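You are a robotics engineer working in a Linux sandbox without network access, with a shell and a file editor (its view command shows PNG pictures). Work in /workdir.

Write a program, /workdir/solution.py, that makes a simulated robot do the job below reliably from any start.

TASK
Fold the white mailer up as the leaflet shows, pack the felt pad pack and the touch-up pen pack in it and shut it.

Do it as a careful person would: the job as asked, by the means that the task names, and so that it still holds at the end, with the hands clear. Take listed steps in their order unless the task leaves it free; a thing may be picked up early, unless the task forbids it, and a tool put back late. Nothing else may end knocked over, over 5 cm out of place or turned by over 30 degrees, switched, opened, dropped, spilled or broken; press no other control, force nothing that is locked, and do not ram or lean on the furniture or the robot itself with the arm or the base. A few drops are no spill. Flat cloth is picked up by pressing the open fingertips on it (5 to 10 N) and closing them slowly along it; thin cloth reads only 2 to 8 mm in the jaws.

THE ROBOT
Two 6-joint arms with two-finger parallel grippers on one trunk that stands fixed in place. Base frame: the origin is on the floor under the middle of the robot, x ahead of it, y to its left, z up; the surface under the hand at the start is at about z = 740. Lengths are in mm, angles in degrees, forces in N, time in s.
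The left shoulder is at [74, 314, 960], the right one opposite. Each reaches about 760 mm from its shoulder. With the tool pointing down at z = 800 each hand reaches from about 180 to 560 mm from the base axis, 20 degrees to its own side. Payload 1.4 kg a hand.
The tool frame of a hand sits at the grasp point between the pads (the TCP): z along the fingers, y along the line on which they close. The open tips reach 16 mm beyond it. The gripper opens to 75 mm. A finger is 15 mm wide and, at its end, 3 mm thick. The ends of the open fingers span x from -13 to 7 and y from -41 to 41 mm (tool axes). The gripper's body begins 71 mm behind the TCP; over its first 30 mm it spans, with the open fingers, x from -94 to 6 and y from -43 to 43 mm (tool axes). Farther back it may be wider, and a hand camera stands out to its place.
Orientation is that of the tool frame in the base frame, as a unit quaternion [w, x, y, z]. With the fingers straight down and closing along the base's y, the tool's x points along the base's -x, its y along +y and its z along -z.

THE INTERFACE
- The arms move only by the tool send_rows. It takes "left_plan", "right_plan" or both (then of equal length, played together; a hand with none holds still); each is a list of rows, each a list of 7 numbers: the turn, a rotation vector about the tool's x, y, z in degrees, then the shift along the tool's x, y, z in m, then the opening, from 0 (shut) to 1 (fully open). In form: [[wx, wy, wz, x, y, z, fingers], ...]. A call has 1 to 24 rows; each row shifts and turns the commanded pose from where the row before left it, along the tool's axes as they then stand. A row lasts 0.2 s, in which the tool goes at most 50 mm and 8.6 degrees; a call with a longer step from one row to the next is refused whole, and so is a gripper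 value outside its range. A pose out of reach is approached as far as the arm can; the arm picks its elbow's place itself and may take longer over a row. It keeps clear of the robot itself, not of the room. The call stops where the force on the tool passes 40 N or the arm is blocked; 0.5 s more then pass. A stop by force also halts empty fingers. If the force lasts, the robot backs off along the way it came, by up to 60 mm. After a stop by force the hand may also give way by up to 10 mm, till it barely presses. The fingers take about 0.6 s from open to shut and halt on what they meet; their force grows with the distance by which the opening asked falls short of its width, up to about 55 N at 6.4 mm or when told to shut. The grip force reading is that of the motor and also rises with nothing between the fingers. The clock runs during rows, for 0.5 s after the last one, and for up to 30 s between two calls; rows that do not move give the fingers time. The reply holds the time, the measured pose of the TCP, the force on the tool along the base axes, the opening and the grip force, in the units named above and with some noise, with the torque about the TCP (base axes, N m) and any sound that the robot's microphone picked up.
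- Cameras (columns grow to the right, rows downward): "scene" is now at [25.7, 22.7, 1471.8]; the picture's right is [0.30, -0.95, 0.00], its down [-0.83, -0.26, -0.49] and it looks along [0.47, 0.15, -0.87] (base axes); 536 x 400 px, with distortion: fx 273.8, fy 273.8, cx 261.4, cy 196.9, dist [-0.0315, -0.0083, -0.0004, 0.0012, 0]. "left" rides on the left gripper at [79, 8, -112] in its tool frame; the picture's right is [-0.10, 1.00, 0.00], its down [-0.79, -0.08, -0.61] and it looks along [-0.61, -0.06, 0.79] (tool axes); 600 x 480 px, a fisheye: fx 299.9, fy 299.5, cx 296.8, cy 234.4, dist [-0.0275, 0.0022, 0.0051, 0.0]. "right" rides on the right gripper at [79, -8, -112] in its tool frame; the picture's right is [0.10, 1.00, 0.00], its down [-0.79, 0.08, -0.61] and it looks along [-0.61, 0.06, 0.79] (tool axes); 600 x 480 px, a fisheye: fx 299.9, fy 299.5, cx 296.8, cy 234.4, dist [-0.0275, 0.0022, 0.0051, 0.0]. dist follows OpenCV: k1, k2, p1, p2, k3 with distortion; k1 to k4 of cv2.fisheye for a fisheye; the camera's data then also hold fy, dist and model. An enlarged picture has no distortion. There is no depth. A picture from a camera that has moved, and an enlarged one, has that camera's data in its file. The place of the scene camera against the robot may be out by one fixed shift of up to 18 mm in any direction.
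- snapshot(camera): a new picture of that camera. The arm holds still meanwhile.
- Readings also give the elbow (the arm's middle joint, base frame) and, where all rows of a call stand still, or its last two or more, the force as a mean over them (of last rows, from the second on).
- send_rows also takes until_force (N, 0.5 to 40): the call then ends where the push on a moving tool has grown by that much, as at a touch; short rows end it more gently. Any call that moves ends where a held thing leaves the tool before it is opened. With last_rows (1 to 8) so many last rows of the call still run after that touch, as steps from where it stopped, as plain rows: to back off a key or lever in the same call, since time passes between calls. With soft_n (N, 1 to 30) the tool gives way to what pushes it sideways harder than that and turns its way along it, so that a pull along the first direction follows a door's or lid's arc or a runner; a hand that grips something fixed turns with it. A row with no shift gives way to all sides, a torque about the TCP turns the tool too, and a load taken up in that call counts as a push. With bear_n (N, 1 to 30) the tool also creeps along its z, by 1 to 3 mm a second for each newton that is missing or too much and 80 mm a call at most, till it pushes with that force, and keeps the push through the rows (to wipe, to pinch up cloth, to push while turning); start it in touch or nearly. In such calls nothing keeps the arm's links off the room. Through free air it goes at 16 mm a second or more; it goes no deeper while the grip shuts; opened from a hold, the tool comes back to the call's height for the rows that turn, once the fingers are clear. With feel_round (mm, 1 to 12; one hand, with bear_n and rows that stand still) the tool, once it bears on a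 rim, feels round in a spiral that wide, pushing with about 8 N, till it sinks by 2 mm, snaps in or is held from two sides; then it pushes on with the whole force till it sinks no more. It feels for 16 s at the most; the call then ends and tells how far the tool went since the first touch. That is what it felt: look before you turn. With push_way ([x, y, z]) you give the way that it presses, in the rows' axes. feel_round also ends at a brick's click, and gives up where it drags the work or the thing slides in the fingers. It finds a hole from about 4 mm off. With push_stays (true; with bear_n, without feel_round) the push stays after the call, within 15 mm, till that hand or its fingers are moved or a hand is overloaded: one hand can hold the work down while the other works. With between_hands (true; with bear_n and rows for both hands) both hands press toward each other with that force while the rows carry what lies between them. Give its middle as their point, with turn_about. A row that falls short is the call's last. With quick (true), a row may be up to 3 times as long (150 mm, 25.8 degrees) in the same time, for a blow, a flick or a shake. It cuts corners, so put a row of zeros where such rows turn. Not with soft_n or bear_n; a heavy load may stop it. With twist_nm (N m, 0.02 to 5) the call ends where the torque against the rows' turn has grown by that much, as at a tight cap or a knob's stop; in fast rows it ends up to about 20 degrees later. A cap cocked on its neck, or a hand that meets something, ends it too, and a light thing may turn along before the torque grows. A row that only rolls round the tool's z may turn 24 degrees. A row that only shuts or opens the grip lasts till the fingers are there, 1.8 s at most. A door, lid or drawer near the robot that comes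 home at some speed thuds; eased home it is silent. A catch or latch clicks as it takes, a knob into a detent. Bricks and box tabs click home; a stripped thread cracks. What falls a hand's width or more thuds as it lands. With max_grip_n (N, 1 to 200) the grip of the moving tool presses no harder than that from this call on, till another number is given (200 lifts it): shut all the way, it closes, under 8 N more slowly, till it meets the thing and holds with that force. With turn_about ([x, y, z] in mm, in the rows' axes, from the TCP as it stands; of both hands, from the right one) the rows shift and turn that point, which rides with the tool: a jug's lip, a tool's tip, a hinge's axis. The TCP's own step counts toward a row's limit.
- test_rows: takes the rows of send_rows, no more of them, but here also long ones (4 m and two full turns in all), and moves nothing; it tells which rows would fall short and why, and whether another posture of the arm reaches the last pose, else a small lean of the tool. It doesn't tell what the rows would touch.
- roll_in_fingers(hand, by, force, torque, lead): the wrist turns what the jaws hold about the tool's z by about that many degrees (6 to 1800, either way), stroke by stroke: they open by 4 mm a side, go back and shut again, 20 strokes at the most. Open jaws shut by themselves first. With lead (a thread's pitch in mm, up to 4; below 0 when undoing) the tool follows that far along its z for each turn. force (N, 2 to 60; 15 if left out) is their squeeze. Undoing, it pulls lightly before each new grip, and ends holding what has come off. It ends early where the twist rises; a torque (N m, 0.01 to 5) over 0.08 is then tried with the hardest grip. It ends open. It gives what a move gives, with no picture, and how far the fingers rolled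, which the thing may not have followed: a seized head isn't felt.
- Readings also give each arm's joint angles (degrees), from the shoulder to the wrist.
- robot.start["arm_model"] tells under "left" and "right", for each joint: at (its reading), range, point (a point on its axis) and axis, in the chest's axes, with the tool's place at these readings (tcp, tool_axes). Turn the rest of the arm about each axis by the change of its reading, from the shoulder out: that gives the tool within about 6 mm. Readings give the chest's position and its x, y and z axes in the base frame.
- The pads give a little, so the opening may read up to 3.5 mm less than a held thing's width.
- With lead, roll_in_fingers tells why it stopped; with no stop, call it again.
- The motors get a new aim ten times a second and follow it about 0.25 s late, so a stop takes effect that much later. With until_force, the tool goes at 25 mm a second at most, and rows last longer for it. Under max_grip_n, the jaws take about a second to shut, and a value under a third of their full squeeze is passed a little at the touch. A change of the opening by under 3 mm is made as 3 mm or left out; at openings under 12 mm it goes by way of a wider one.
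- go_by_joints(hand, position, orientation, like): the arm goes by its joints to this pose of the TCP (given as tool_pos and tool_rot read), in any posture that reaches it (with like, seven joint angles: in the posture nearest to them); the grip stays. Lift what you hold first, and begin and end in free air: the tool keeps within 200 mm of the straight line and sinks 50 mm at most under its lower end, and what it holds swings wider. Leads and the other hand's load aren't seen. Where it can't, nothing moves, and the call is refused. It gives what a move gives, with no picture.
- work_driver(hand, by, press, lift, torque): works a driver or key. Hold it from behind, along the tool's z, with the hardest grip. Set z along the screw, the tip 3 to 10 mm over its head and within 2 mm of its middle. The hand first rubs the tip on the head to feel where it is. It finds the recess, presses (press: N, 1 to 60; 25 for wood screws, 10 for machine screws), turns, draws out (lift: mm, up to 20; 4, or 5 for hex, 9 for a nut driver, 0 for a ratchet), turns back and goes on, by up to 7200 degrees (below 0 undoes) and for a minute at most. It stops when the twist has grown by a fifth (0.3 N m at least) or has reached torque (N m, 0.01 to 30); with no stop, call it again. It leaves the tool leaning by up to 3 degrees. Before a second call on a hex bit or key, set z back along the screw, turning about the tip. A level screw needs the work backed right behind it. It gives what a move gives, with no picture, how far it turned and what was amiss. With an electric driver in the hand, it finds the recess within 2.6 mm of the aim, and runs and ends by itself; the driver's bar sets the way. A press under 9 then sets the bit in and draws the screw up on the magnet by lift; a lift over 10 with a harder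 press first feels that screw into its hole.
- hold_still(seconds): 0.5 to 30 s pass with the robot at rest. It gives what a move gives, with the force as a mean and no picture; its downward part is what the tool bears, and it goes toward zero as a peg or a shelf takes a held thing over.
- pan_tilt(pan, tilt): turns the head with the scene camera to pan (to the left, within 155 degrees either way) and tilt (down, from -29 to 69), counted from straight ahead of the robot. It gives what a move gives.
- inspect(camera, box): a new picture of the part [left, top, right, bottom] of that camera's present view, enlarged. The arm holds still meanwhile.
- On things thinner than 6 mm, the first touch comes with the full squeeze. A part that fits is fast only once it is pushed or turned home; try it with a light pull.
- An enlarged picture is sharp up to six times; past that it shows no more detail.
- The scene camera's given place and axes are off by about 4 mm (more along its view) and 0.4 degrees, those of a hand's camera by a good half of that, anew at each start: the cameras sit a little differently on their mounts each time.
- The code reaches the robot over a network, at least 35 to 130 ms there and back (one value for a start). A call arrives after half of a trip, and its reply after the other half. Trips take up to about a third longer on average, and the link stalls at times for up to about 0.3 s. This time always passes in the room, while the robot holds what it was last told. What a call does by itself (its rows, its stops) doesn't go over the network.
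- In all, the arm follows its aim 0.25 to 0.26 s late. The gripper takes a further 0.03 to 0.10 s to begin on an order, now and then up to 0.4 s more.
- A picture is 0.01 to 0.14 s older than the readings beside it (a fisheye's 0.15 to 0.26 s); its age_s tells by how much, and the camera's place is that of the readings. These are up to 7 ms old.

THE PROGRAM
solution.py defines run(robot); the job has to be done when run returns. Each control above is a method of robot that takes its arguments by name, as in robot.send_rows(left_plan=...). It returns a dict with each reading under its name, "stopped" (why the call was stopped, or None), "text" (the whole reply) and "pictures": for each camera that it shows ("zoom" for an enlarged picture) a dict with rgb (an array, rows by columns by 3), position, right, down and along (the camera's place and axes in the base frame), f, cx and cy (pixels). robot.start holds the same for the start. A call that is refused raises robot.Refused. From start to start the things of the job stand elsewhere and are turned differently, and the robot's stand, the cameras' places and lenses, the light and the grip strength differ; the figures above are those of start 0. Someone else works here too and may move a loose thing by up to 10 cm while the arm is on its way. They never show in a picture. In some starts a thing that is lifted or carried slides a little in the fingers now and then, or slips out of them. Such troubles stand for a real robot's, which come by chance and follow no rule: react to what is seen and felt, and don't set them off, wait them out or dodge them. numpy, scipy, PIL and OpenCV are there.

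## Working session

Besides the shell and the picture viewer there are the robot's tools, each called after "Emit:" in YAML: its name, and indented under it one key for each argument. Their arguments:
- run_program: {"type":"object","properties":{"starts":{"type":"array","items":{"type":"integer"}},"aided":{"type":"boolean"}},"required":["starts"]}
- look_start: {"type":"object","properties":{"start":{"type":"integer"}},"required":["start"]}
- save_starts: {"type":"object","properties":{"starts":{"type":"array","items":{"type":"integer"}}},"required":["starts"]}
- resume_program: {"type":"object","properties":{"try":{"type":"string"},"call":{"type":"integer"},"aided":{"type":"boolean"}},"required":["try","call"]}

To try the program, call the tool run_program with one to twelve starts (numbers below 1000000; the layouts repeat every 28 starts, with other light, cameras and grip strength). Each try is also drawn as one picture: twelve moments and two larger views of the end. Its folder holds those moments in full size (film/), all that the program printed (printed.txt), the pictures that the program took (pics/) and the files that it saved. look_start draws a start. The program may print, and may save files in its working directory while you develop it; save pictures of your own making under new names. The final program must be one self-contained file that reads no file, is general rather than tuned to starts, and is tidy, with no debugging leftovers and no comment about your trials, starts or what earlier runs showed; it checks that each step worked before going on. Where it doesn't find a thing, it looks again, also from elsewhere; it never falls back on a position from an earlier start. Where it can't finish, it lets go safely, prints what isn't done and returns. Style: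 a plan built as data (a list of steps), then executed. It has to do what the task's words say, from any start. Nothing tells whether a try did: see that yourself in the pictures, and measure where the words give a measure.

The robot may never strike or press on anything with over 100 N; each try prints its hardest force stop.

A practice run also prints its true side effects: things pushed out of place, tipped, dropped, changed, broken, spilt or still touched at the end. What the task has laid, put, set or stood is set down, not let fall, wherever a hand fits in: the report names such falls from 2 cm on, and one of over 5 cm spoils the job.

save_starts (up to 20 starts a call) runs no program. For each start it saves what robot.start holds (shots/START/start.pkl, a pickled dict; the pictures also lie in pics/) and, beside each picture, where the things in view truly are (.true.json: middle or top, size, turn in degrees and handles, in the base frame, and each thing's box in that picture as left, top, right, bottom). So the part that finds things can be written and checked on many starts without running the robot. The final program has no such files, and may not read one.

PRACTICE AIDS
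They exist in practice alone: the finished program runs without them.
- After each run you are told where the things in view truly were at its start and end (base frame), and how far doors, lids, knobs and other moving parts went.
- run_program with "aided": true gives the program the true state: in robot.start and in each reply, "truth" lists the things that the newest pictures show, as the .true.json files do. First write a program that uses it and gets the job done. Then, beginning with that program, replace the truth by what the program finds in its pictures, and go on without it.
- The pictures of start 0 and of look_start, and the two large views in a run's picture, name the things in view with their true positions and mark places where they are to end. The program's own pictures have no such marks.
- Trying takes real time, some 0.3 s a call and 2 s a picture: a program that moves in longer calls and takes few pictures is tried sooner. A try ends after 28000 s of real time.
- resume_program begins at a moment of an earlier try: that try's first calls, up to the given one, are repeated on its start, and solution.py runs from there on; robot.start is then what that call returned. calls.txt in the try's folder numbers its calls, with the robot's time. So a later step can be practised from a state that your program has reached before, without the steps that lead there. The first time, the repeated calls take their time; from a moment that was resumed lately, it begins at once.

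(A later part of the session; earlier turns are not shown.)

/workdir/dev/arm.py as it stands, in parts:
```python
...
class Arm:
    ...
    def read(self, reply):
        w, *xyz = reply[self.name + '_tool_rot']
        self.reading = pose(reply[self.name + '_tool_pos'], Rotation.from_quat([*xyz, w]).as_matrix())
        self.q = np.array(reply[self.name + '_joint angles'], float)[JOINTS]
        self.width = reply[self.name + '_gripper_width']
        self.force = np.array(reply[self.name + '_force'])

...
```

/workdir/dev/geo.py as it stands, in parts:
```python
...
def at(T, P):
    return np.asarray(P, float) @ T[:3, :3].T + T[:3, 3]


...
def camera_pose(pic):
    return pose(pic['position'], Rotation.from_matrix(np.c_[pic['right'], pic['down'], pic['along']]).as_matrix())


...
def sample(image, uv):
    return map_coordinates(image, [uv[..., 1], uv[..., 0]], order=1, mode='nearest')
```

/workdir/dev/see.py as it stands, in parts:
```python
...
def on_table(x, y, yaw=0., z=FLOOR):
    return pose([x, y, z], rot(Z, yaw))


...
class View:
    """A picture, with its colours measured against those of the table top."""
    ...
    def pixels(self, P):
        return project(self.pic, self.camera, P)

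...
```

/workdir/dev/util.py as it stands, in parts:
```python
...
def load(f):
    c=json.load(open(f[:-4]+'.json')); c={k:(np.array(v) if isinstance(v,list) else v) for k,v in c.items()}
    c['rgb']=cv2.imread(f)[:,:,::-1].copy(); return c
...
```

```bash
cd /workdir; cat dev/flat.py dev/dbg.py dev/aided.py dev/mk.py dev/dry.py dev/see.py dev/t.py dev/util.py dev/mont.py
```

```text
def fit_flat(pic, place, spread, reaches=(40, 25, 14, 8, 4, 3, 3)):
    """Fit the flat blank's outline. place(x) gives the camera's and the blank's pose."""
    blue = cv2.GaussianBlur(pic['rgb'][:, :, 2].astype('f4'), (0, 0), .7)
    dark = cv2.dilate(cv2.erode((pic['rgb'].max(2) < 85).astype('u1'), np.ones((7, 7))), np.ones((15, 15)))
    dark = dark.astype('f4')
    P, x = EDGE_POINT + [0, 0, CARD / 2], np.zeros(len(spread))
    for reach in reaches:
        C, T = place(x)
        uv = project(pic, C, at(T, P))
        n = unit(project(pic, C, at(T, P + np.cross([0, 0, 1], EDGE_NORMAL))) - uv)[:, ::-1] * [1, -1]
        n *= np.sign(((project(pic, C, at(T, P + EDGE_NORMAL)) - uv) * n).sum(1))[:, None]
        s = np.arange(-reach - 1, reach + 1.1, .5)
        profile = sample(blue, uv[:, None] + n[:, None] * s[:, None])
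        drop, s = (profile[:, :-4] - profile[:, 4:]) * (profile[:, :-4] > 110), s[2:-2]
        k = np.clip(np.argmax(drop * np.exp(-.5 * (s / reach) ** 2), 1), 1, len(s) - 2)
        a, b, c = (drop[np.arange(len(k)), k + i] for i in (-1, 0, 1))
        found = uv + n * (s[k] + .5 * np.clip(.5 * (a - c) / (a - 2 * b + c - 1e-6), -1, 1))[:, None]
        ok = (b > 20) & (uv > 4).all(1) & (uv < np.array(blue.shape[::-1]) - 4).all(1)
        ok &= (sample(dark, found) < .1) & (sample(dark, uv) < .1)

        def misfit(x):
            C, T = place(x)
            return np.r_[((project(pic, C, at(T, P[ok])) - found[ok]) * n[ok]).sum(1), x / spread * .3]
        fit = least_squares(misfit, x, loss='cauchy', f_scale=max(.4, reach / 6), max_nfev=8)
        x = fit.x
    good = (np.abs(fit.fun[:ok.sum()]) < 1).sum()
    return *place(x), good, good / max(ok.sum(), 1)


def finger_tips(pic, mount):
    """Pixels of the two open fingertips in a hand camera's picture, or None where they do not stand out."""
    found = []
    s = np.arange(-16, 16.01, .25)
    X, Y = np.meshgrid(s, s)
    for uv in project(pic, mount, TIP_MARKS):
        patch = sample(pic['rgb'].max(2).astype('f4'), np.stack([X, Y], -1) + uv)
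        low, high = np.percentile(patch, (6, 65))
        labels = cv2.connectedComponents((patch < (low + high) / 2).astype('u1'))[1]
        finger = labels == np.bincount(labels[-1][labels[-1] > 0], minlength=2).argmax()
        end = finger & (Y < Y[finger].min() + 3)
        if high - low < 60 or not 12 < end.sum() / 16 < 22:
            return None
        found.append(uv + [X[end].mean(), Y[end].mean()])
    return np.array(found)


TIP_MARKS = np.array([[5.2, -39.4, 14.3], [5.2, 39.4, 14.3]])


def fit_mount(pics, mount):
    """The hand camera's pose in the tool frame, from where it sees the fingertips."""
    tips = [t for t in (finger_tips(pic, mount) for pic in pics) if t is not None]
    if not tips:
        return mount
    tips, spread = np.median(tips, 0), np.array([2, 2, 2, .25, .25, .25])
    fit = least_squares(lambda x: np.r_[(project(pics[0], nudge(mount, x), TIP_MARKS) - tips).ravel() / .3,
                                        x / spread], np.zeros(6))
    return nudge(mount, fit.x)


import pickle, time, base64, zlib
np.set_printoptions(precision=1, suppress=True, linewidth=170)
NAMES={'front wall':'front','back wall':'back','lid':'lid','tuck flap':'tuck',**{s+a:s+b for s in('left ','right ') for a,b in(('front ear','front ear'),('back ear','back ear'),('lid wing','wing'),('outer wall','outer'),('wall top','top'),('inner wall','inner'))}}
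def truth(r):
    return {NAMES.get(k,k):t for t in r.get('truth',[]) for k in[t['name'].replace('white mailer ','')]}
def true_box(r,old=None):
    th=truth(r)
    if 'white mailer' not in th: return old
    m=th['white mailer']; nm={'front':(-51.5,0),'back':(51.5,0),'left outer':(0,93),'right outer':(0,-93)}
    A=[(v,th[k]['pivot'][:2]) for k,v in nm.items() if k in th]+[((0,0),m['centre'][:2])]
    x=least_squares(lambda x:np.r_[np.ravel([at(pose([x[0],x[1],0],rot([0,0,1],x[2])),[*a,0])[:2]-b for a,b in A]),x[2]-m['yaw']-90],[*m['centre'][:2],m['yaw']+90]).x
    return pose([*x[:2],741.4],rot([0,0,1],x[2]))
def zoom(rig,P,half):
    cam=rig.scene; u,v=project(cam,camera_pose(cam),np.array(P,float))
    return rig.call('inspect',camera='scene',box=[int(max(0,u-half)),int(max(0,v-half*.74)),int(min(536,u+half)),int(min(400,v+half*.74))])['pictures']['zoom']
def fine(r):
    th=truth(r); m=th.get('white mailer',{})
    return ' '.join(f"{''.join(w[0] for w in k.split()) if ' ' in k else k}={t['now']:.0f}" for k,t in sorted(th.items()) if 'now' in t and abs(t['now'])>1.5)+(f" @{m['centre'][0]:.0f},{m['centre'][1]:.0f},{m['centre'][2]:.0f} y{m['yaw']+90:.0f} t{m['tilt']}" if m else '')
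def settle(rig):
    for _ in range(4):
        if all(np.abs(a.goal_q-a.q).max()<1.5 for a in rig.arms.values()): return
        before=[a.q for a in rig.arms.values()]; rig.call('hold_still',seconds=.6)
        if all(np.abs(a.q-b).max()<.15 for a,b in zip(rig.arms.values(),before)): return
def sight(rig,a,B,first=False,wide=False,quiet=False):
    pic=rig.call('snapshot',camera=a.name)['pictures'][a.name]
    if first: a.mount=fit_mount([pic],a.mount)
    N=a.now; C,_,n,fr=fit_flat(pic,lambda x:(nudge(N,x)@a.mount,B),np.array([8,8,8,4,4,4.]),*([] if wide or first else [(8,4,3,3)]))
    if fr>.75 and n>60: a.learn(C)
    if not quiet: print('cal',a.name[0],n,round(fr,2),*gap(N,C@inv(a.mount)))
def calibrate(rig,B):
    L,R=rig.left,rig.right
    rig.move({a:[pose([250,a.side*420,950],DOWN)] for a in(L,R)},speed=45,spin=8)
    rig.call('pan_tilt',pan=0,tilt=60); rig.scene=rig.call('snapshot',camera='scene')['pictures']['scene']
    c=B[:3,3]
    for k,(dx,dy,dz,az,dip,roll) in enumerate([(-70,130,130,50,80,0),(-20,110,90,85,55,0),(-30,100,80,80,50,70),(-70,110,80,20,55,0),(-50,110,80,50,55,-60)]):
        rig.move({a:[pose(c+[dx,a.side*dy,dz],tool(-a.side*az,dip,-a.side*roll))] for a in(L,R)},speed=40,spin=8,rest=2); settle(rig)
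        for a in(L,R): sight(rig,a,B,k==0,k<2,quiet=True)
def handzoom(rig,a,P,half=30):
    pic=rig.scene_hands[a.name]; u,v=project(pic,a.mount,np.array(P,float))
    return rig.call('inspect',camera=a.name,box=[int(u-half),int(v-half*.8),int(u+half),int(v+half*.8)])['pictures']['zoom']


def _log(self,tag,pic=False):
    if pic: zoom(self.rig,at(self.box,[10,0,45]),80)
    o=' '.join(f"{a.name[0]}{at(inv(self.box)@a.now,END).round(1)}F{a.force.round()}w{a.width:.0f}" for a in self.rig.arms.values() if at(a.now,END)[2]<920 and a in self.rig.moved and 'sweep' not in tag)
    print(f"  {self.rig.calls} {tag}: {news(self)} | {o}")
def news(self):
    now=fine(self.rig.reply).split(); seen=SEEN.copy(); SEEN.update({re.match('[a-z]+=|.',w).group():w for w in now})
    return ' '.join(w for w in now if w not in seen.values())
SEEN={}
import re
_play=Rig.play
def _played(self,plans,**k):
    self.moved=list(plans); return _play(self,plans,**k)
Rig.play=_played
def _look(self):
    for P,h in(([10,70,45],55),([10,-70,45],55),([10,0,45],80)):
        zoom(self.rig,at(self.box,P),h)
        self.folds.update({k:t['now'] for k,t in truth(self.rig.reply).items() if 'now' in t})
    self.box=true_box(self.rig.reply,self.box)
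    print('  look',self.box[:2,3],' '.join(f"{''.join(w[0] for w in k.split()) if ' ' in k else k}={v:.0f}" for k,v in self.folds.items() if abs(v)>1.5))
def _sight(self,a):
    settle(self.rig); sight(self.rig,a,self.box,quiet=True)
Job.log,Job.look,Job.sight=_log,_look,_sight
def _tipshot(self,a,y=None):
    pic=dict(self.rig.hand_pics[a.name]); u,v=project(pic,a.mount,np.array([0,y if y is not None else -a.side*a.width/2,12.]))
    self.rig.call('inspect',camera=a.name,box=[int(u-40),int(v-36),int(u+40),int(v+28)])
Job.tipshot=_tipshot
_call=Rig.call
def _counted(self,c,**k):
    self.calls+=1; r=_call(self,c,**k)
    extra=set(r)-KNOWN
    extra={k for k in extra if not any(w in k for w in('joints allow','mean force','times; it'))}
    if extra: print('   ',self.calls,{k:str(r[k])[:80] for k in extra})
    return r
KNOWN={h+k for h in HANDS for k in('_tool_pos','_tool_rot','_force','_moment','_gripper_width','_grasp_force','_joint angles','_elbow')}|{'time','text','stopped','pictures','truth','chest position','chest axes','head pan, tilt'}
Rig.call=_counted; Rig.calls=0
def dump(job):
    return {'arms':{n:a.__dict__ for n,a in job.rig.arms.items()},'job':{k:v for k,v in job.__dict__.items() if k not in('rig','left','right')},
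            'scene':{k:v for k,v in job.rig.scene.items() if k!='rgb'},'calls':job.rig.calls}
def restore(robot,st):
    job=Job.__new__(Job); rig=job.rig=Rig.__new__(Rig); rig.robot=robot; rig.reply=robot.start; rig.arms={}; rig.heard=set(); rig.moved=[]
    for n,d in st['arms'].items(): rig.arms[n]=Arm.__new__(Arm); rig.arms[n].__dict__.update(d)
    job.left=rig.left=rig.arms['left']; job.right=rig.right=rig.arms['right']; job.__dict__.update(st['job']); rig.scene=st['scene']; rig.calls=st['calls']
    return job
def run(robot):
    if STATE:
        job=restore(robot,pickle.loads(zlib.decompress(base64.b64decode(STATE))))
    else:
        job=Job(robot); job.box=true_box(robot.start); calibrate(job.rig,job.box)
        job.rig.move({a:[job.way(a,[-60,230,130],tool(-60,55))] for a in job.rig.arms.values()},speed=35,spin=8)
    job.rig.hand_pics={n:dict(f=300.,cx=298.,cy=238.,model='fisheye',dist=[-.0275,.002,.005,0]) for n in HANDS}
    for k,(name,*args) in list(enumerate(PLAN))[FIRST:LAST]:
        pickle.dump(dump(job),open(f'state{k}.pkl','wb')); print(f'== {k} {name} {args} call {job.rig.calls}')
        try: getattr(job,name)(*[job.rig.arms.get(a,a) for a in args])
        except Trouble as e: print('TROUBLE',e); job.log('end',True); return
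    pickle.dump(dump(job),open(f'state{k+1}.pkl','wb')); print('== end call',job.rig.calls)
"""mk.py [run number] [first step] [last step]: build the aided practice program"""
import sys,glob,base64,zlib,pickle
a=sys.argv[1:]; run=a[0] if a else '-'; first=int(a[1]) if len(a)>1 else 0; last=int(a[2]) if len(a)>2 else 99
st=''
if run!='-':
    f=glob.glob(f'/workdir/runs/{int(run):03d}_*/state{a[3] if len(a)>3 else first}.pkl')[0]; raw=open(f,'rb').read(); st=base64.b64encode(zlib.compress(raw)).decode(); print(f.split('/')[-2],'call',pickle.loads(raw)['calls'])
s=''.join(open(f'/workdir/dev/{n}.py').read() for n in('geo','arm','flat','dbg','ops','aided'))+f'STATE={st!r}; FIRST={first}; LAST={last}\n'
open('/workdir/solution.py','w').write(s); compile(s,'s','exec')
"""dry.py first last [x y yaw] [p:rows]: clearances along the plan, offline"""
import sys,pickle,inspect,numpy as np,cv2,body
src=''.join(open(f'/workdir/dev/{n}.py').read() for n in('geo','arm','flat','dbg'))
exec(src); exec(compile(open('/workdir/dev/ops.py').read(),'ops','exec'))
a=[v for v in sys.argv[1:] if ':' not in v]; first,last=int(a[0]),int(a[1]); cx,cy,yaw=map(float,a[2:5]) if len(a)>2 else(450,0,0)
want=[int(k) for v in sys.argv[1:] if v[:2]=='p:' for k in v[2:].split(',')]; LIM=([float(v[2:]) for v in sys.argv[1:] if v[:2]=='l:']+[6])[0]
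class Robot: start=pickle.load(open('/workdir/shots/6/start.pkl','rb'))
job=Job(Robot); job.box=pose([cx,cy,741.4],rot(Z,yaw)); state={'tilt':0.}; queue=[]; row=0; step=-1; ims=[]; LOW=[]
HAND='tip finger carriage body motor lug cam stalk'.split()
ROOM=[('chest',body.Hull(body.cube((-70,125),(-230,230),(860,915))),np.eye(4)),('plate',body.Hull(body.cube((-70,125),(-420,420),(880,905))),np.eye(4)),
      ('leaflet',body.Hull(np.array([(x,y,z) for y in(0,-420) for x,z in((0,0),(134,265),(193,0))],float)),pose([cx+90,cy-195,740]))]
def note(self,paths,k,n):
    new={}
    for p in paths.values():
        if k<len(p) and isinstance(p[k],tuple): new.update(next((v for v in p[k] if isinstance(v,dict)),{}))
    old=dict(state); state.update(new)
    queue.extend({key:old.get(key,0)+(v-old.get(key,0))*t for key,v in state.items()} for t in np.arange(1,n+1)/n)
def play(self,plans,**kw):
    global row
    near={}; n=max(map(len,plans.values())); r0=row; margin=(99,'')
    for i in range(n):
        for a,p in plans.items(): a.goal_q,a.grip,a.push=p[i]; a.q=a.goal_q; a.reading=a.chain(a.q)[0]; a.width=a.grip
        st=dict(queue[min(i,len(queue)-1)]); row+=1
        if not first<=step<=last: continue
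        B=job.box
        if st['tilt']: B=B@hinge(np.array([51.5,0,0]),Y,st['tilt']); st['back']=max(st['tilt'],st.get('back',0))
        ps={a:body.parts(a,a.goal_q,a.grip) for a in self.arms.values()}; d=body.vs_parts(*ps.values(),36); d={k:v-(8 if all(n.rstrip('+-') in HAND for n in k) else 28) for k,v in d.items()}
        for a in ps:
            for m,h,F in ps[a]:
                P=at(inv(job.box)@F,h.P); LOW.append(np.c_[P,np.full(len(P),step)][P[:,2]<26])
        d={('L'+k[0],'R'+k[1]):v for k,v in d.items()}
        for a in ps:
            if a not in plans and not any(queue[0].get(k)!=queue[-1].get(k) for k in queue[-1]): continue
            e={**body.vs_box(ps[a],B,st,LIM),**body.vs_table(ps[a]),**body.vs_parts([p for p in ps[a] if p[0]!='upper'],ROOM,20)}
            d.update({(a.name[0].upper()+m,t):v for (m,t),v in e.items() if m[:3]!='tip' or v<-2.5})
            m=np.minimum(a.q-a.range[:,0],a.range[:,1]-a.q); margin=min(margin,(m.min(),f'{a.name[0]}J{m.argmin()+1}'))
        for k,v in d.items():
            if v<LIM and v<near.get(k,(99,))[0]: near[k]=(v,row)
        if row in want:
            it=body.scene(B,st,*ps.values()); ims.append(np.hstack([body.draw(it,az,el,job.box[:3,3]+[0,0,70],1.0,(500,380)) for az,el in((180,12),(180,90),(110,15))])); cv2.putText(ims[-1],str(row),(3,15),0,.5,0)
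    queue.clear()
    best={}
    for (m,t),(v,r) in sorted(near.items(),key=lambda t:t[1]): best.setdefault((m[0],t.rstrip('+-')),f'{m}/{t}:{v:.0f}@{r}')
    if near or margin[0]<8: print(f'   line {[f.lineno for f in inspect.stack() if f.filename=="ops"][-1]} rows {r0+1}-{row}:',' '.join(list(best.values())[:5]),f'{margin[1]} margin {margin[0]:.0f}' if margin[0]<8 else '')
Rig.note,Rig.play=note,play; Rig.call=lambda *a,**k:{}
Arm.now=property(lambda a:a.goal); Job.log=Job.sight=Job.tipshot=lambda *a,**k:None
Job.look=lambda s:s.folds.update({k:v for k,v in state.items() if k!='tilt'})
job.rig.move({a:[pose([250,a.side*420,950],DOWN),job.way(a,[-60,230,130],tool(-60,55))] for a in job.rig.arms.values()})
try:
    for step,(name,*args) in list(enumerate(PLAN))[:last+1]:
        if step>=first: print(step,name,args,'row',row)
        getattr(job,name)(*[job.rig.arms.get(a,a) for a in args])
except Trouble as e: print('TROUBLE',e,[f.lineno for f in inspect.trace() if f.filename=='ops'])
print('rows',row); np.save('/tmp/low.npy',np.concatenate(LOW+[np.zeros((0,4))]))
if ims: cv2.imwrite('/tmp/m.png',np.vstack(ims))


# ---------------------------------------------------------------- seeing
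TABLE = 740.0
FLOOR = TABLE + 1.4
PACKS = {'felt pad pack': np.array([75., 45, 17]), 'pen pack': np.array([115., 28, 17])}


def on_table(x, y, yaw=0., z=FLOOR):
    return pose([x, y, z], rot(Z, yaw))


def heading(T):
    return np.degrees(np.arctan2(T[1, 0], T[0, 0]))


def slid(T, v):
    """Pose T shifted by v[:2] and turned by v[2] on the table."""
    return nudge(T, [v[0], v[1], 0, 0, 0, v[2]])


class View:
    """A picture, with its colours measured against those of the table top."""

    def __init__(self, pic, camera, wood=None):
        self.pic, self.camera = pic, camera
        rgb = cv2.GaussianBlur(pic['rgb'].astype('f4'), (0, 0), .7)
        r, g, b = rgb.reshape(-1, 3)[::7].T
        self.wood = np.median(rgb.reshape(-1, 3)[::7][(r > 90) & (b < .72 * r) & (g > .66 * r)], 0) if wood is None else wood
        self.r, self.g, self.b = np.moveaxis(rgb / self.wood, -1, 0)
        self.card = self.b - .7 * self.r
        hand = (self.r < .55) & (self.b > 1.4 * self.r) & (self.b < 2.6 * self.r)
        self.hidden = cv2.dilate(cv2.erode(hand.astype('u1'), np.ones((9, 9))), np.ones((17, 17))).astype('f4')

    def pixels(self, P):
        return project(self.pic, self.camera, P)

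    def shows(self, uv):
        inside = (uv > 3).all(-1) & (uv < np.array(self.r.shape[::-1]) - 4).all(-1)
        return inside & (sample(self.hidden, uv) < .1)

    def tint(self, name):
        """How much each pixel looks like this pack, from 0 to 1."""
        if name == 'pen pack':
            return np.clip((1 - (self.g + .03) / (self.r + .03)) / .22, 0, 1)
        return np.clip((self.b / (self.r + .02) - 2.1) / 1, 0, 1)

    def from_above(self, image, z, step):
        """The image as a map of the level z: rows run along x, columns along y."""
        x, y = np.arange(100, 900., step), np.arange(-640, 640., step)
        uv = self.pixels(np.stack(np.broadcast_arrays(x[:, None], y, z), -1)).astype('f4')
        return cv2.remap(image.astype('f4'), uv[..., 0], uv[..., 1], cv2.INTER_LINEAR), x, y


def best_match(chart, x, y, polygons, yaws, margin):
    """Where on a chart the shape made of these polygons is filled best and its surroundings least."""
    step = x[1] - x[0]
    half = int((max(np.hypot(*p.T).max() for p in polygons) + margin) / step) + 1
    chart = cv2.copyMakeBorder(chart, half, half, half, half, cv2.BORDER_CONSTANT, value=0)
    best = (-np.inf, None)
    for yaw in yaws:
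        shape = np.zeros((2 * half + 1,) * 2, 'u1')
        for p in polygons:
            cv2.fillPoly(shape, [((p @ rot(Z, yaw)[:2, :2].T / step + half)[:, ::-1] * 16).astype('i4')], 1, shift=4)
        rim = cv2.dilate(shape, np.ones((int(margin / step) * 2 + 1,) * 2)) - shape
        score = cv2.matchTemplate(chart, (shape / shape.sum() - rim / rim.sum()).astype('f4'), cv2.TM_CCORR)
        i, j = np.unravel_index(score.argmax(), score.shape)
        if score[i, j] > best[0]:
            best = score[i, j], (x[i], y[j], yaw)
    return best


def spot_blank(view):
    """Rough pose of the flat blank anywhere on the table, or None."""
    chart, x, y = view.from_above(np.clip((view.b - 1.25) / .45, 0, 1), TABLE + CARD, 4.)
    score, place = best_match(chart, x, y, [p[3] for p in PANELS.values()], range(0, 360, 3), 16)
    return on_table(*place) if score > .55 else None


def spot_pack(view, name):
    """Rough pose of a pack anywhere on the table, or None."""
    size = PACKS[name]
    chart, x, y = view.from_above(view.tint(name), TABLE + .7 * size[2], 3.)
    chart = cv2.morphologyEx(chart, cv2.MORPH_CLOSE, np.ones((5, 5)))
    score, place = best_match(chart, x, y, [rectangle(size[:2] + 4)], range(0, 180, 6), 12)
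    return on_table(*place, TABLE + size[2] / 2) if score > .45 else None


def rectangle(size):
    return np.array([(-1, -1), (1, -1), (1, 1), (-1, 1)]) * size / 2


def spot_table_edge(view):
    """How far ahead of the robot the table top begins."""
    chart, x, y = view.from_above(view.r * (view.b < 1.25 * view.r), TABLE, 2.)
    level = np.percentile(chart[:, np.abs(y) < 480], 70, axis=1)
    top = level > .85 * np.median(level[(x > 360) & (x < 460)])
    return x[np.argmax(np.convolve(top, np.ones(25), 'valid') == 25)]


def spot_leaflet(view, blank, edge):
    """The near left corner of the leaflet's stand, or None."""
    chart, x, y = view.from_above((view.b > 1.3) & (view.b > 1.45 * view.r), TABLE, 3.)
    chart = (chart > .5) & (x[:, None] > edge + 150) & (x[:, None] < edge + 500) & (y < 100) & (y > -400)
    covered = np.zeros(chart.shape, 'u1')
    for panel in PANELS.values():
        outline = at(blank, np.c_[panel[3], np.zeros(len(panel[3]))])[:, :2]
        cv2.fillPoly(covered, [((outline - [x[0], y[0]]) / 3)[:, ::-1].round().astype('i4')], 1)
    chart = cv2.morphologyEx(chart.astype('u1'), cv2.MORPH_CLOSE, np.ones((3, 3))) > cv2.dilate(covered, np.ones((7, 7)))
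    _, labels, stats, _ = cv2.connectedComponentsWithStats(cv2.morphologyEx(chart.astype('u1'), cv2.MORPH_OPEN, np.ones((5, 5))))
    if len(stats) < 2 or stats[1:, 4].max() < 600:
        return None
    i, j = np.nonzero(labels == 1 + stats[1:, 4].argmax())
    near = np.percentile(x[i], 1)
    return np.array([near, np.percentile(y[j][x[i] < near + 50], 99.5)])
import pickle,json,time,numpy as np,cv2
exec(open('geo.py').read()); X,Y,Z=np.eye(3); exec(open('see.py').read())
J=lambda s,c:json.load(open(f'../shots/{s}/pics/000_{c}.true.json'))['things']
np.set_printoptions(precision=0,suppress=True)
for s in range(14):
    pic=pickle.load(open(f'../shots/{s}/start.pkl','rb'))['pictures']['scene']; t0=time.time()
    v=View(pic,camera_pose(pic)); th={t['name']:t for c in('left','right','scene') for t in J(s,c)}
    def err(T,n,p=360,o=0): return None if T is None else np.r_[T[:2,3]-th[n]['centre'][:2],(heading(T)-th[n]['yaw']-o+p/2)%p-p/2]
    B=spot_blank(v); e=spot_table_edge(v)
    print(s,v.wood,err(B,'white mailer',360,90),err(spot_pack(v,'felt pad pack'),'felt pad pack',180),err(spot_pack(v,'pen pack'),'touch-up pen pack',180),e,spot_leaflet(v,B if B is not None else on_table(0,0),e),round(time.time()-t0,1))
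import numpy as np, cv2, json
def load(f):
    c=json.load(open(f[:-4]+'.json')); c={k:(np.array(v) if isinstance(v,list) else v) for k,v in c.items()}
    c['rgb']=cv2.imread(f)[:,:,::-1].copy(); return c
def proj(c,P):
    P=np.asarray(P,float)-c['position']; z=P@c['along']; x=P@c['right']/z; y=P@c['down']/z
    if c.get('model')=='fisheye':
        X=P@c['right'];Y=P@c['down'];r=np.hypot(X,Y)+1e-9; t=np.arctan2(r,z); k=c['dist']
        td=t*(1+k[0]*t**2+k[1]*t**4+k[2]*t**6+k[3]*t**8); x=X/r*td; y=Y/r*td
    elif c.get('model')=='radial':
        k1,k2,p1,p2,k3=c['dist']; r2=x*x+y*y; g=1+k1*r2+k2*r2**2+k3*r2**3
        x,y=x*g+2*p1*x*y+p2*(r2+2*x*x),y*g+p1*(r2+2*y*y)+2*p2*x*y
    return np.stack([x*c['f']+c['cx'],y*c.get('fy',c['f'])+c['cy']],-1)
def rect(c,o,ex,ey,xr,yr,s):
    X,Y=np.meshgrid(np.arange(xr[0]*s,xr[1]*s)/s,np.arange(yr[1]*s,yr[0]*s,-1)/s)
    uv=proj(c,np.array(o)+X[...,None]*ex+Y[...,None]*ey).astype(np.float32)
    return cv2.remap(c['rgb'],uv[...,0],uv[...,1],cv2.INTER_CUBIC)
def grid(im,xr,yr,s,step=10):
    im=im.copy(); ov=im.copy()
    for x in range(int(np.ceil(xr[0]/step))*step,xr[1],step):
        u=int((x-xr[0])*s); cv2.line(ov,(u,0),(u,im.shape[0]),(255,0,0) if x%50==0 else (0,120,255),1)
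        if x%(2*step)==0: cv2.putText(im,str(x),(u+1,10),0,.35,(255,255,0),1);cv2.putText(ov,str(x),(u+1,10),0,.35,(255,255,0),1)
    for y in range(int(np.ceil(yr[0]/step))*step,yr[1],step):
        v=int((yr[1]-y)*s); cv2.line(ov,(0,v),(im.shape[1],v),(255,0,0) if y%50==0 else (0,120,255),1)
        if y%(2*step)==0: cv2.putText(im,str(y),(0,v-1),0,.35,(255,255,0),1);cv2.putText(ov,str(y),(0,v-1),0,.35,(255,255,0),1)
    return cv2.addWeighted(im,.65,ov,.35,0)
def save(im,f='/tmp/m.png'): cv2.imwrite(f,im[:,:,::-1])
import sys,glob
from PIL import Image, ImageDraw
def mont(files,cols=3,out='/tmp/m.png',scale=1.0):
    ims=[Image.open(f).convert('RGB') for f in files]
    w=int(max(i.width for i in ims)*scale); h=int(max(i.height for i in ims)*scale)
    W=Image.new('RGB',(w*min(cols,len(ims)),h*((len(ims)+cols-1)//cols)))
    for k,(im,f) in enumerate(zip(ims,files)):
        im=im.resize((int(im.width*scale),int(im.height*scale)),Image.LANCZOS)
        ImageDraw.Draw(im).text((3,3),f.split('/')[-1],fill=(255,0,0)); W.paste(im,((k%cols)*w,(k//cols)*h))
    W.save(out)
if __name__=='__main__':
    mont(sys.argv[3:],int(sys.argv[1]),scale=float(sys.argv[2]))
```

```bash
cd /workdir; cat dev/body.py dev/scan.py; ls runs | tail -5; ls shots; ls shots/0 shots/0/pics
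```

```text
"""Offline design tool: convex parts of the arms, clearances, drawing."""
import numpy as np, cv2
from scipy.spatial import ConvexHull,cKDTree
from geo import *
def cube(x,y,z): return np.array(list(itertools.product(x,y,z)),float)
def cyl(a,b,r,n=10):
    a,b=np.array(a,float),np.array(b,float); d=unit(b-a); u=unit(np.cross(d,[.3,.5,.8])); v=np.cross(d,u)
    ring=np.array([u*np.cos(t)+v*np.sin(t) for t in np.arange(n)*2*np.pi/n])*r/np.cos(np.pi/n)**.5
    return np.r_[a+ring,b+ring]
class Hull:
    def __init__(s,V):
        h=ConvexHull(V); s.V=V; eq=np.unique(h.equations.round(4),axis=0); s.N,s.d=eq[:,:3],eq[:,3]
        s.faces=[]
        for n,d in zip(s.N,s.d):
            P=V[np.abs(V@n+d)<.05]
            if len(P)<3: continue
            c=P.mean(0); u=unit(P[0]-c); v=np.cross(n,u); s.faces.append((P[np.argsort(np.arctan2((P-c)@v,(P-c)@u))],n))
        pts=[V]
        for P,n in s.faces:
            for a,b in zip(P,np.roll(P,-1,0)):
                k=int(np.linalg.norm(a-b)/6)+1; pts.append(a+(b-a)*np.arange(k)[:,None]/k)
        s.P=np.unique(np.concatenate(pts).round(1),axis=0); s.tree=cKDTree(s.P); s.c=V.mean(0); s.r=np.linalg.norm(V-s.c,axis=1).max()
    def sd(s,P): return (P@s.N.T+s.d).max(1)
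def finger(sg):
    m=np.array([1,sg,1])
    a=np.array([[6,0,16],[-6,0,16],[6,3,16],[-6,3,16],[6,0,-20],[-30,0,-20],[6,10,-20],[-12,15,-20],[-30,5,-20]],float)
    b=np.array([[6,0,-20],[-30,0,-20],[6,10,-20],[-12,15,-20],[-30,5,-20],[6,0,-56],[6,22,-56],[-30,26,-56],[-86,0,-52],[-86,12,-56]],float)
    return Hull(a*m),Hull(b*m),Hull(cube((-90,6),(0,26),(-54,-71))*m)
FING={s:finger(s) for s in(1,-1)}
BODY=Hull(cube((-94,6),(-43,43),(-71,-90))); MOT=Hull(cyl((-44,0,-90),(-44,0,-195),29)); LUG=Hull(cube((-90,-70),(-14,14),(-88,-112)))
CAM={s:Hull(np.r_[(cube((-12,12),(-12,12),(-22,2))@rot([0,1,0],-38).T)+[79,8*s,-112]]) for s in(1,-1)}
STALK={s:Hull(cyl((-15,0,-122),(85,8*s,-122),6,4)) for s in(1,-1)}
M5=Hull(cyl((0,0,30),(0,0,97),30)); BR=Hull(cube((-30,70),(-32,32),(22,45))); J4=Hull(cube((40,100),(-34,34),(-30,40)))
_c={}
def bar(L,r):
    k=(round(L),r)
    if k not in _c: _c[k]=Hull(cyl((0,0,0),(0,0,k[0]),r,8))
    return _c[k]
def frame(p,z,x=(.3,.5,.8)):
    z=unit(z); y=unit(np.cross(z,x)); return pose(p,np.c_[np.cross(y,z),y,z])
def parts(arm,q,w,chain=None):
    T,ax,pt=(chain or arm.true_chain)(q); s=arm.side; out=[]
    for sg in(1,-1):
        F=T@pose([0,sg*w/2,0])
        out+=[(n+'+-'[sg<0],h,F) for n,h in zip(('tip','finger','carriage'),FING[sg])]
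    out+=[('body',BODY,T),('motor',MOT,T),('lug',LUG,T),('cam',CAM[s],T),('stalk',STALK[s],T)]
    W=at(T,[-44,0,-166]); F=frame(W,pt[4]-W,pt[3]-W)
    out+=[('m5',M5,F),('bracket',BR,F),('j4',J4,F)]
    d=pt[3]-pt[2]; d-=ax[2]*(d@ax[2]); up=unit(np.cross(ax[2],d)); up*=np.sign(up@(pt[2]-pt[1])); e=pt[3]-d+up*60
    for n,a,b,r in(('fore',pt[3],e,36),('upper',pt[2],pt[1],45)): out.append((n,bar(np.linalg.norm(b-a),r),frame(a,b-a)))
    return out
def slab(name):
    o=PANELS[name][3]; o=o.astype('f4')
    lo,hi=o.min(0),o.max(0); G=np.array([(x,y) for x in np.arange(lo[0]+1,hi[0],5) for y in np.arange(lo[1]+1,hi[1],5) if cv2.pointPolygonTest(o,(float(x),float(y)),False)>0]).reshape(-1,2)
    E=np.concatenate([a+(b-a)*np.arange(int(np.linalg.norm(a-b)/2)+1)[:,None]/(int(np.linalg.norm(a-b)/2)+1) for a,b in zip(o,np.roll(o,-1,0))])
    P=np.r_[G,E]; return np.c_[P,np.zeros(len(P))],Hull(np.r_[np.c_[o,np.full(len(o),1.5)],np.c_[o,np.full(len(o),-1.5)]].astype(float))
SLAB={n:slab(n) for n in PANELS}
def vs_box(ps,B,folds,lim=25):
    out={}
    for n,T in panel_poses(B,folds).items():
        P,H=SLAB[n]; c=at(T,H.c)
        for m,h,F in ps:
            if np.linalg.norm(c-at(F,h.c))>H.r+h.r+lim: continue
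            X=inv(F)@T; d=min(h.sd(at(X,P)).min()-1.5,H.sd(at(inv(X),h.P)).min())
            if d<lim: out[m,n]=d
    return out
def vs_parts(pa,pb,lim=40):
    out={}
    for m,h,F in pa:
        for n,g,G in pb:
            if np.linalg.norm(at(G,g.c)-at(F,h.c))>g.r+h.r+lim: continue
            X=inv(F)@G; d=min(h.sd(at(X,g.P)).min(),g.sd(at(inv(X),h.P)).min())
            if 0<d<lim: d=max(d,min(d*2.5,h.tree.query(at(X,g.P))[0].min()-4))
            if d<lim: out[m,n]=d
    return out
def vs_table(ps,lim=25):
    return {(m,'table'):d for m,h,F in ps for d in[at(F,h.V)[:,2].min()-740] if d<lim}
def worst(d,k=4): return ' '.join(f'{a}/{b}:{v:.0f}' for (a,b),v in sorted(d.items(),key=lambda t:t[1])[:k])
def draw(items,eye_az,eye_el,centre,scale=1.2,size=(520,420)):
    """items: (hull, pose, colour); z-buffered orthographic view"""
    d=-np.array([np.cos(np.radians(eye_el))*np.cos(np.radians(eye_az)),np.cos(np.radians(eye_el))*np.sin(np.radians(eye_az)),np.sin(np.radians(eye_el))])
    r=unit(np.cross(d,[0,0,1])) if abs(eye_el)<89 else np.array([0,-1.,0]); dn=np.cross(d,r); M=np.array([r,dn,d])
    im=np.full((size[1],size[0],3),(150,185,215),'u1'); Z=np.full(im.shape[:2],1e9); X,Y=np.meshgrid(np.arange(size[0]),np.arange(size[1]))
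    for h,T,col in items:
        for P,n in h.faces:
            n=M@T[:3,:3]@n
            if n[2]>-.02: continue
            Q=(at(T,P)-centre)@M.T*scale+[size[0]/2,size[1]/2,0]
            x0,y0=np.maximum(Q[:,:2].min(0).astype(int)-1,0); x1,y1=np.minimum(Q[:,:2].max(0).astype(int)+2,size)
            if x1<=x0 or y1<=y0: continue
            m=np.zeros((y1-y0,x1-x0),'u1'); U=(Q[:,:2]-[x0,y0]).round().astype('i4'); cv2.fillPoly(m,[U],1); cv2.polylines(m,[U],True,2)
            z=np.clip(Q[0,2]-(n[0]*(X[y0:y1,x0:x1]-Q[0,0])+n[1]*(Y[y0:y1,x0:x1]-Q[0,1]))/n[2],Q[:,2].min(),Q[:,2].max())
            ok=(m>0)&(z<Z[y0:y1,x0:x1]); Z[y0:y1,x0:x1][ok]=z[ok]
            c=np.array(col)*(.55+.45*abs(n@unit([.3,.6,.75]))); sub=im[y0:y1,x0:x1]; sub[ok]=c; sub[ok&(m==2)]=c*.6
    return im
def scene(B,folds,*arms):
    it=[(SLAB[n][1],T,(255,255,255)) for n,T in panel_poses(B,folds).items()]
    for ps,col in zip(arms,((230,140,90),(90,110,230))): it+=[(h,F,col) for m,h,F in ps if m!='upper']
    return it
import sys,pickle,numpy as np,cv2,body
exec(''.join(open(f'/workdir/dev/{n}.py').read() for n in('geo','arm','flat','dbg','ops')))
class Robot: start=pickle.load(open('/workdir/shots/6/start.pkl','rb'))
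job=Job(Robot); L,R=job.left,job.right
ROOM=[('chest',body.Hull(body.cube((-70,125),(-420,420),(870,915))),np.eye(4))]
POSES=[(430,0),(460,0),(430,70),(460,70)]
def ik(a,T):
    q0=np.array([0,45,100,0,60,0.])*[a.side,1,1,1,a.side,a.side]
    q=a.solve(job.way(a,[-60,230,130],tool(-60,55))[0],np.array([10,40,100,0,80,20.])*[a.side,1,1,1,1,a.side])[0]
    H=a.true_chain(q)[0]
    for t in(.25,.5,.75,1): q,miss=a.solve(blend(H,T,t),q)
    return q,miss
def test(point,Rt,spot=END,grip=0,folds={},arm=None,poses=POSES,other=None,tilt=0):
    a=arm or L; jm=99; d={}
    for c in poses:
        job.box=pose([*c,741.4]); q,miss=ik(a,job.way(a,np.array(point,float),Rt,np.array(spot,float))[0])
        m=np.minimum(q-a.range[:,0],a.range[:,1]-q); 
        if miss>1: return -1,'J%d'%(m.argmin()+1),{}
        if m.min()<jm: jm,j=m.min(),m.argmin()+1
        ps=body.parts(a,q,grip)
        e={**body.vs_parts([p for p in ps if p[0]!='upper'],ROOM,30)}
        if c==poses[0]:
            e.update({k:v for k,v in {**body.vs_box(ps,job.box@hinge(np.array([51.5,0,0]),Y,tilt),folds),**body.vs_table(ps)}.items() if k[0][:3]!='tip' or v<-2.5})
            if other:
                b=job.other(a); qb,_=ik(b,job.way(b,np.array(other[0],float),other[1])[0]); e.update(body.vs_parts(ps,body.parts(b,qb,0),25))
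        for k,v in e.items(): d[k]=min(v,d.get(k,99))
    return jm,'J%d'%j,d
def line(tag,r): print(tag,f'{r[1]}:{r[0]:.0f}',body.worst(r[2],3))
LEAF=body.Hull(np.array([(x,y,z) for y in(0,-420) for x,z in((0,0),(134,265),(193,0))],float))
POSES=[(430,75),(450,20)]
def grid(tag,point,arm,folds,azs,dips,rolls,ignore=(),**kw):
    """table: for each dip (rows) and az (columns) the best roll and its smallest clearance"""
    print(tag,'az',list(azs))
    for dip in dips:
        row=[]
        for az in azs:
            cells=[]
            for roll in rolls:
                jm,j,d=test(point,tool(az,dip,roll),arm=arm,folds=folds,**kw)
                d={k:v for k,v in d.items() if not(k[0][:3]=='tip' and k[1] in ignore)}
                k=min(d,key=d.get) if d else('','-'); c=min(d.get(k,25),25)
                cells.append((min(c,jm) if jm>0 else -99,f"r{roll}:{j+'='+str(round(jm)) if jm<c else k[0][:3]+'/'+''.join(w[0] for w in k[1].split())+'='+str(round(c))}"))
            row.append(f'{max(cells)[1]:17s}' if max(cells)[0]>-99 else ' '*17)
        print(f' {dip:2d}',' '.join(row))
051_start6
052_start6
053_start6
054_start6
055_start6
0
1
10
11
12
13
2
3
4
5
6
7
8
9
shots/0:
pics
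start.pkl

shots/0/pics:
000_left.json
000_left.png
000_left.true.json
000_right.json
000_right.png
000_right.true.json
000_scene.json
000_scene.png
000_scene.true.json
```

View /workdir/start0/pics/000_scene.png

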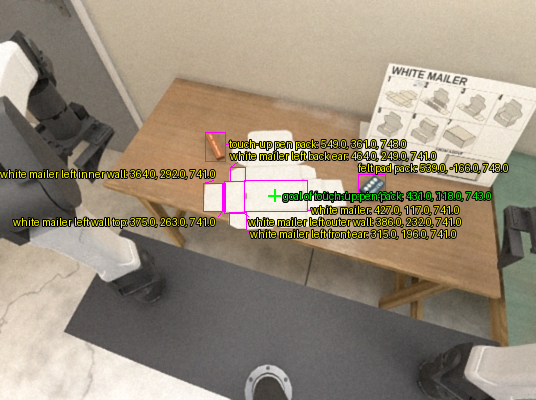

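```bash
cd /workdir; ls runs/055_start6 runs/055_start6/pics | head -40; cd dev; python - <<'E'
import pickle,json,numpy as np,cv2
exec(open('geo.py').read()); X,Y,Z=np.eye(3); exec(open('see.py').read())
np.set_printoptions(precision=2,suppress=True)
J=lambda s,c:json.load(open(f'../shots/{s}/pics/000_{c}.true.json'))['things']
for s in range(14):
    pic=pickle.load(open(f'../shots/{s}/start.pkl','rb'))['pictures']['scene']
    v=View(pic,camera_pose(pic)); th={t['name']:t for c in('left','right','scene') for t in J(s,c)}
    t=th['felt pad pack']; T=on_table(*t['centre'][:2],t['yaw'],757)
    P=np.array([(x,y,0) for x in range(-30,31,3) for y in range(-16,17,3)]); uv=v.pixels(at(T,P))
    r,g,b=[sample(c,uv) for c in(v.r,v.g,v.b)]
    print(s,np.percentile(r,(10,50)),np.percentile(b,(10,50)),np.percentile(b/r,(10,50,90)),np.percentile(g/r,(10,50,90)))
E
```

```text
runs/055_start6:
calls.txt
film
film.png
pics
printed.txt
solution.py
state14.pkl
state15.pkl

runs/055_start6/pics:
302_zoom.json
302_zoom.png
316_zoom.json
316_zoom.png
319_zoom.json
319_zoom.png
328_zoom.json
328_zoom.png
329_zoom.json
329_zoom.png
330_zoom.json
330_zoom.png
0 [0.46 0.76] [1.06 1.51] [1.72 2.04 2.31] [1.32 1.44 1.55]
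1 [0.48 0.67] [0.87 1.08] [1.09 1.98 2.3 ] [1.03 1.4  1.56]
2 [0.57 0.72] [1.03 1.23] [1.5  1.72 2.05] [1.2  1.32 1.44]
3 [0.52 0.78] [1.22 1.59] [1.73 2.07 2.33] [1.32 1.45 1.56]
4 [0.54 0.79] [1.06 1.42] [1.28 1.92 2.2 ] [1.11 1.39 1.51]
5 [0.54 0.73] [1.03 1.21] [1.23 1.92 2.23] [1.09 1.39 1.53]
6 [0.41 0.5 ] [0.65 0.94] [1.58 1.68 2.05] [1.21 1.27 1.43]
7 [0.55 0.76] [1.16 1.5 ] [1.79 1.97 2.16] [1.31 1.4  1.49]
8 [0.46 0.72] [0.96 1.4 ] [1.61 1.93 2.11] [1.28 1.4  1.47]
9 [0.36 0.42] [0.57 0.68] [1.58 1.62 1.65] [1.21 1.23 1.25]
10 [0.54 0.79] [1.07 1.36] [1.49 1.9  2.18] [1.21 1.38 1.51]
11 [0.49 0.68] [0.99 1.23] [1.5  1.9  2.15] [1.2  1.38 1.5 ]
12 [0.59 0.75] [1.14 1.44] [1.65 1.9  2.1 ] [1.29 1.38 1.47]
13 [0.44 0.7 ] [0.89 1.4 ] [1.61 1.96 2.12] [1.29 1.41 1.49]
```

```bash
cd /workdir/dev; python - <<'E'
import pickle,json,numpy as np,cv2
J=lambda s,c:json.load(open(f'../shots/{s}/pics/000_{c}.true.json'))['things']
out={'felt':[],'touc':[]}
for s in range(14):
    st=pickle.load(open(f'../shots/{s}/start.pkl','rb'))
    for c in('left','right'):
        for t in J(s,c):
            if 'pack' in t['name'] and 'goal' not in t['name']:
                k=[k for k in t if 'box' in k][0]; l,u,r,b=t[k]; cx,cy=(l+r)//2,(u+b)//2
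                if 50<cx<550 and 50<cy<430:
                    im=st['pictures'][c]['rgb'][int(cy)-50:int(cy)+50,int(cx)-50:int(cx)+50]; im=cv2.resize(im,None,fx=1.8,fy=1.8,interpolation=cv2.INTER_CUBIC); cv2.putText(im,f'{s}{c[0]}',(2,12),0,.45,(255,0,0)); out[t['name'][:4]].append(im)
print({k:len(v) for k,v in out.items()})
n=min(6,*map(len,out.values())); cv2.imwrite('/tmp/m.png',np.vstack([np.hstack(v[:n]) for v in out.values()])[:,:,::-1])
for s in range(14):
    th={t['name']:t for c in('left','right','scene') for t in J(s,c)}
    print(s,*[(n[:4],[round(v) for v in th[n]['centre'][:2]],round(th[n]['yaw']+(90 if n[0]=='w' else 0))) for n in('white mailer','felt pad pack','touch-up pen pack')])
E
```

```text
Traceback (most recent call last):
  File "<stdin>", line 9, in <module>
IndexError: list index out of range
```

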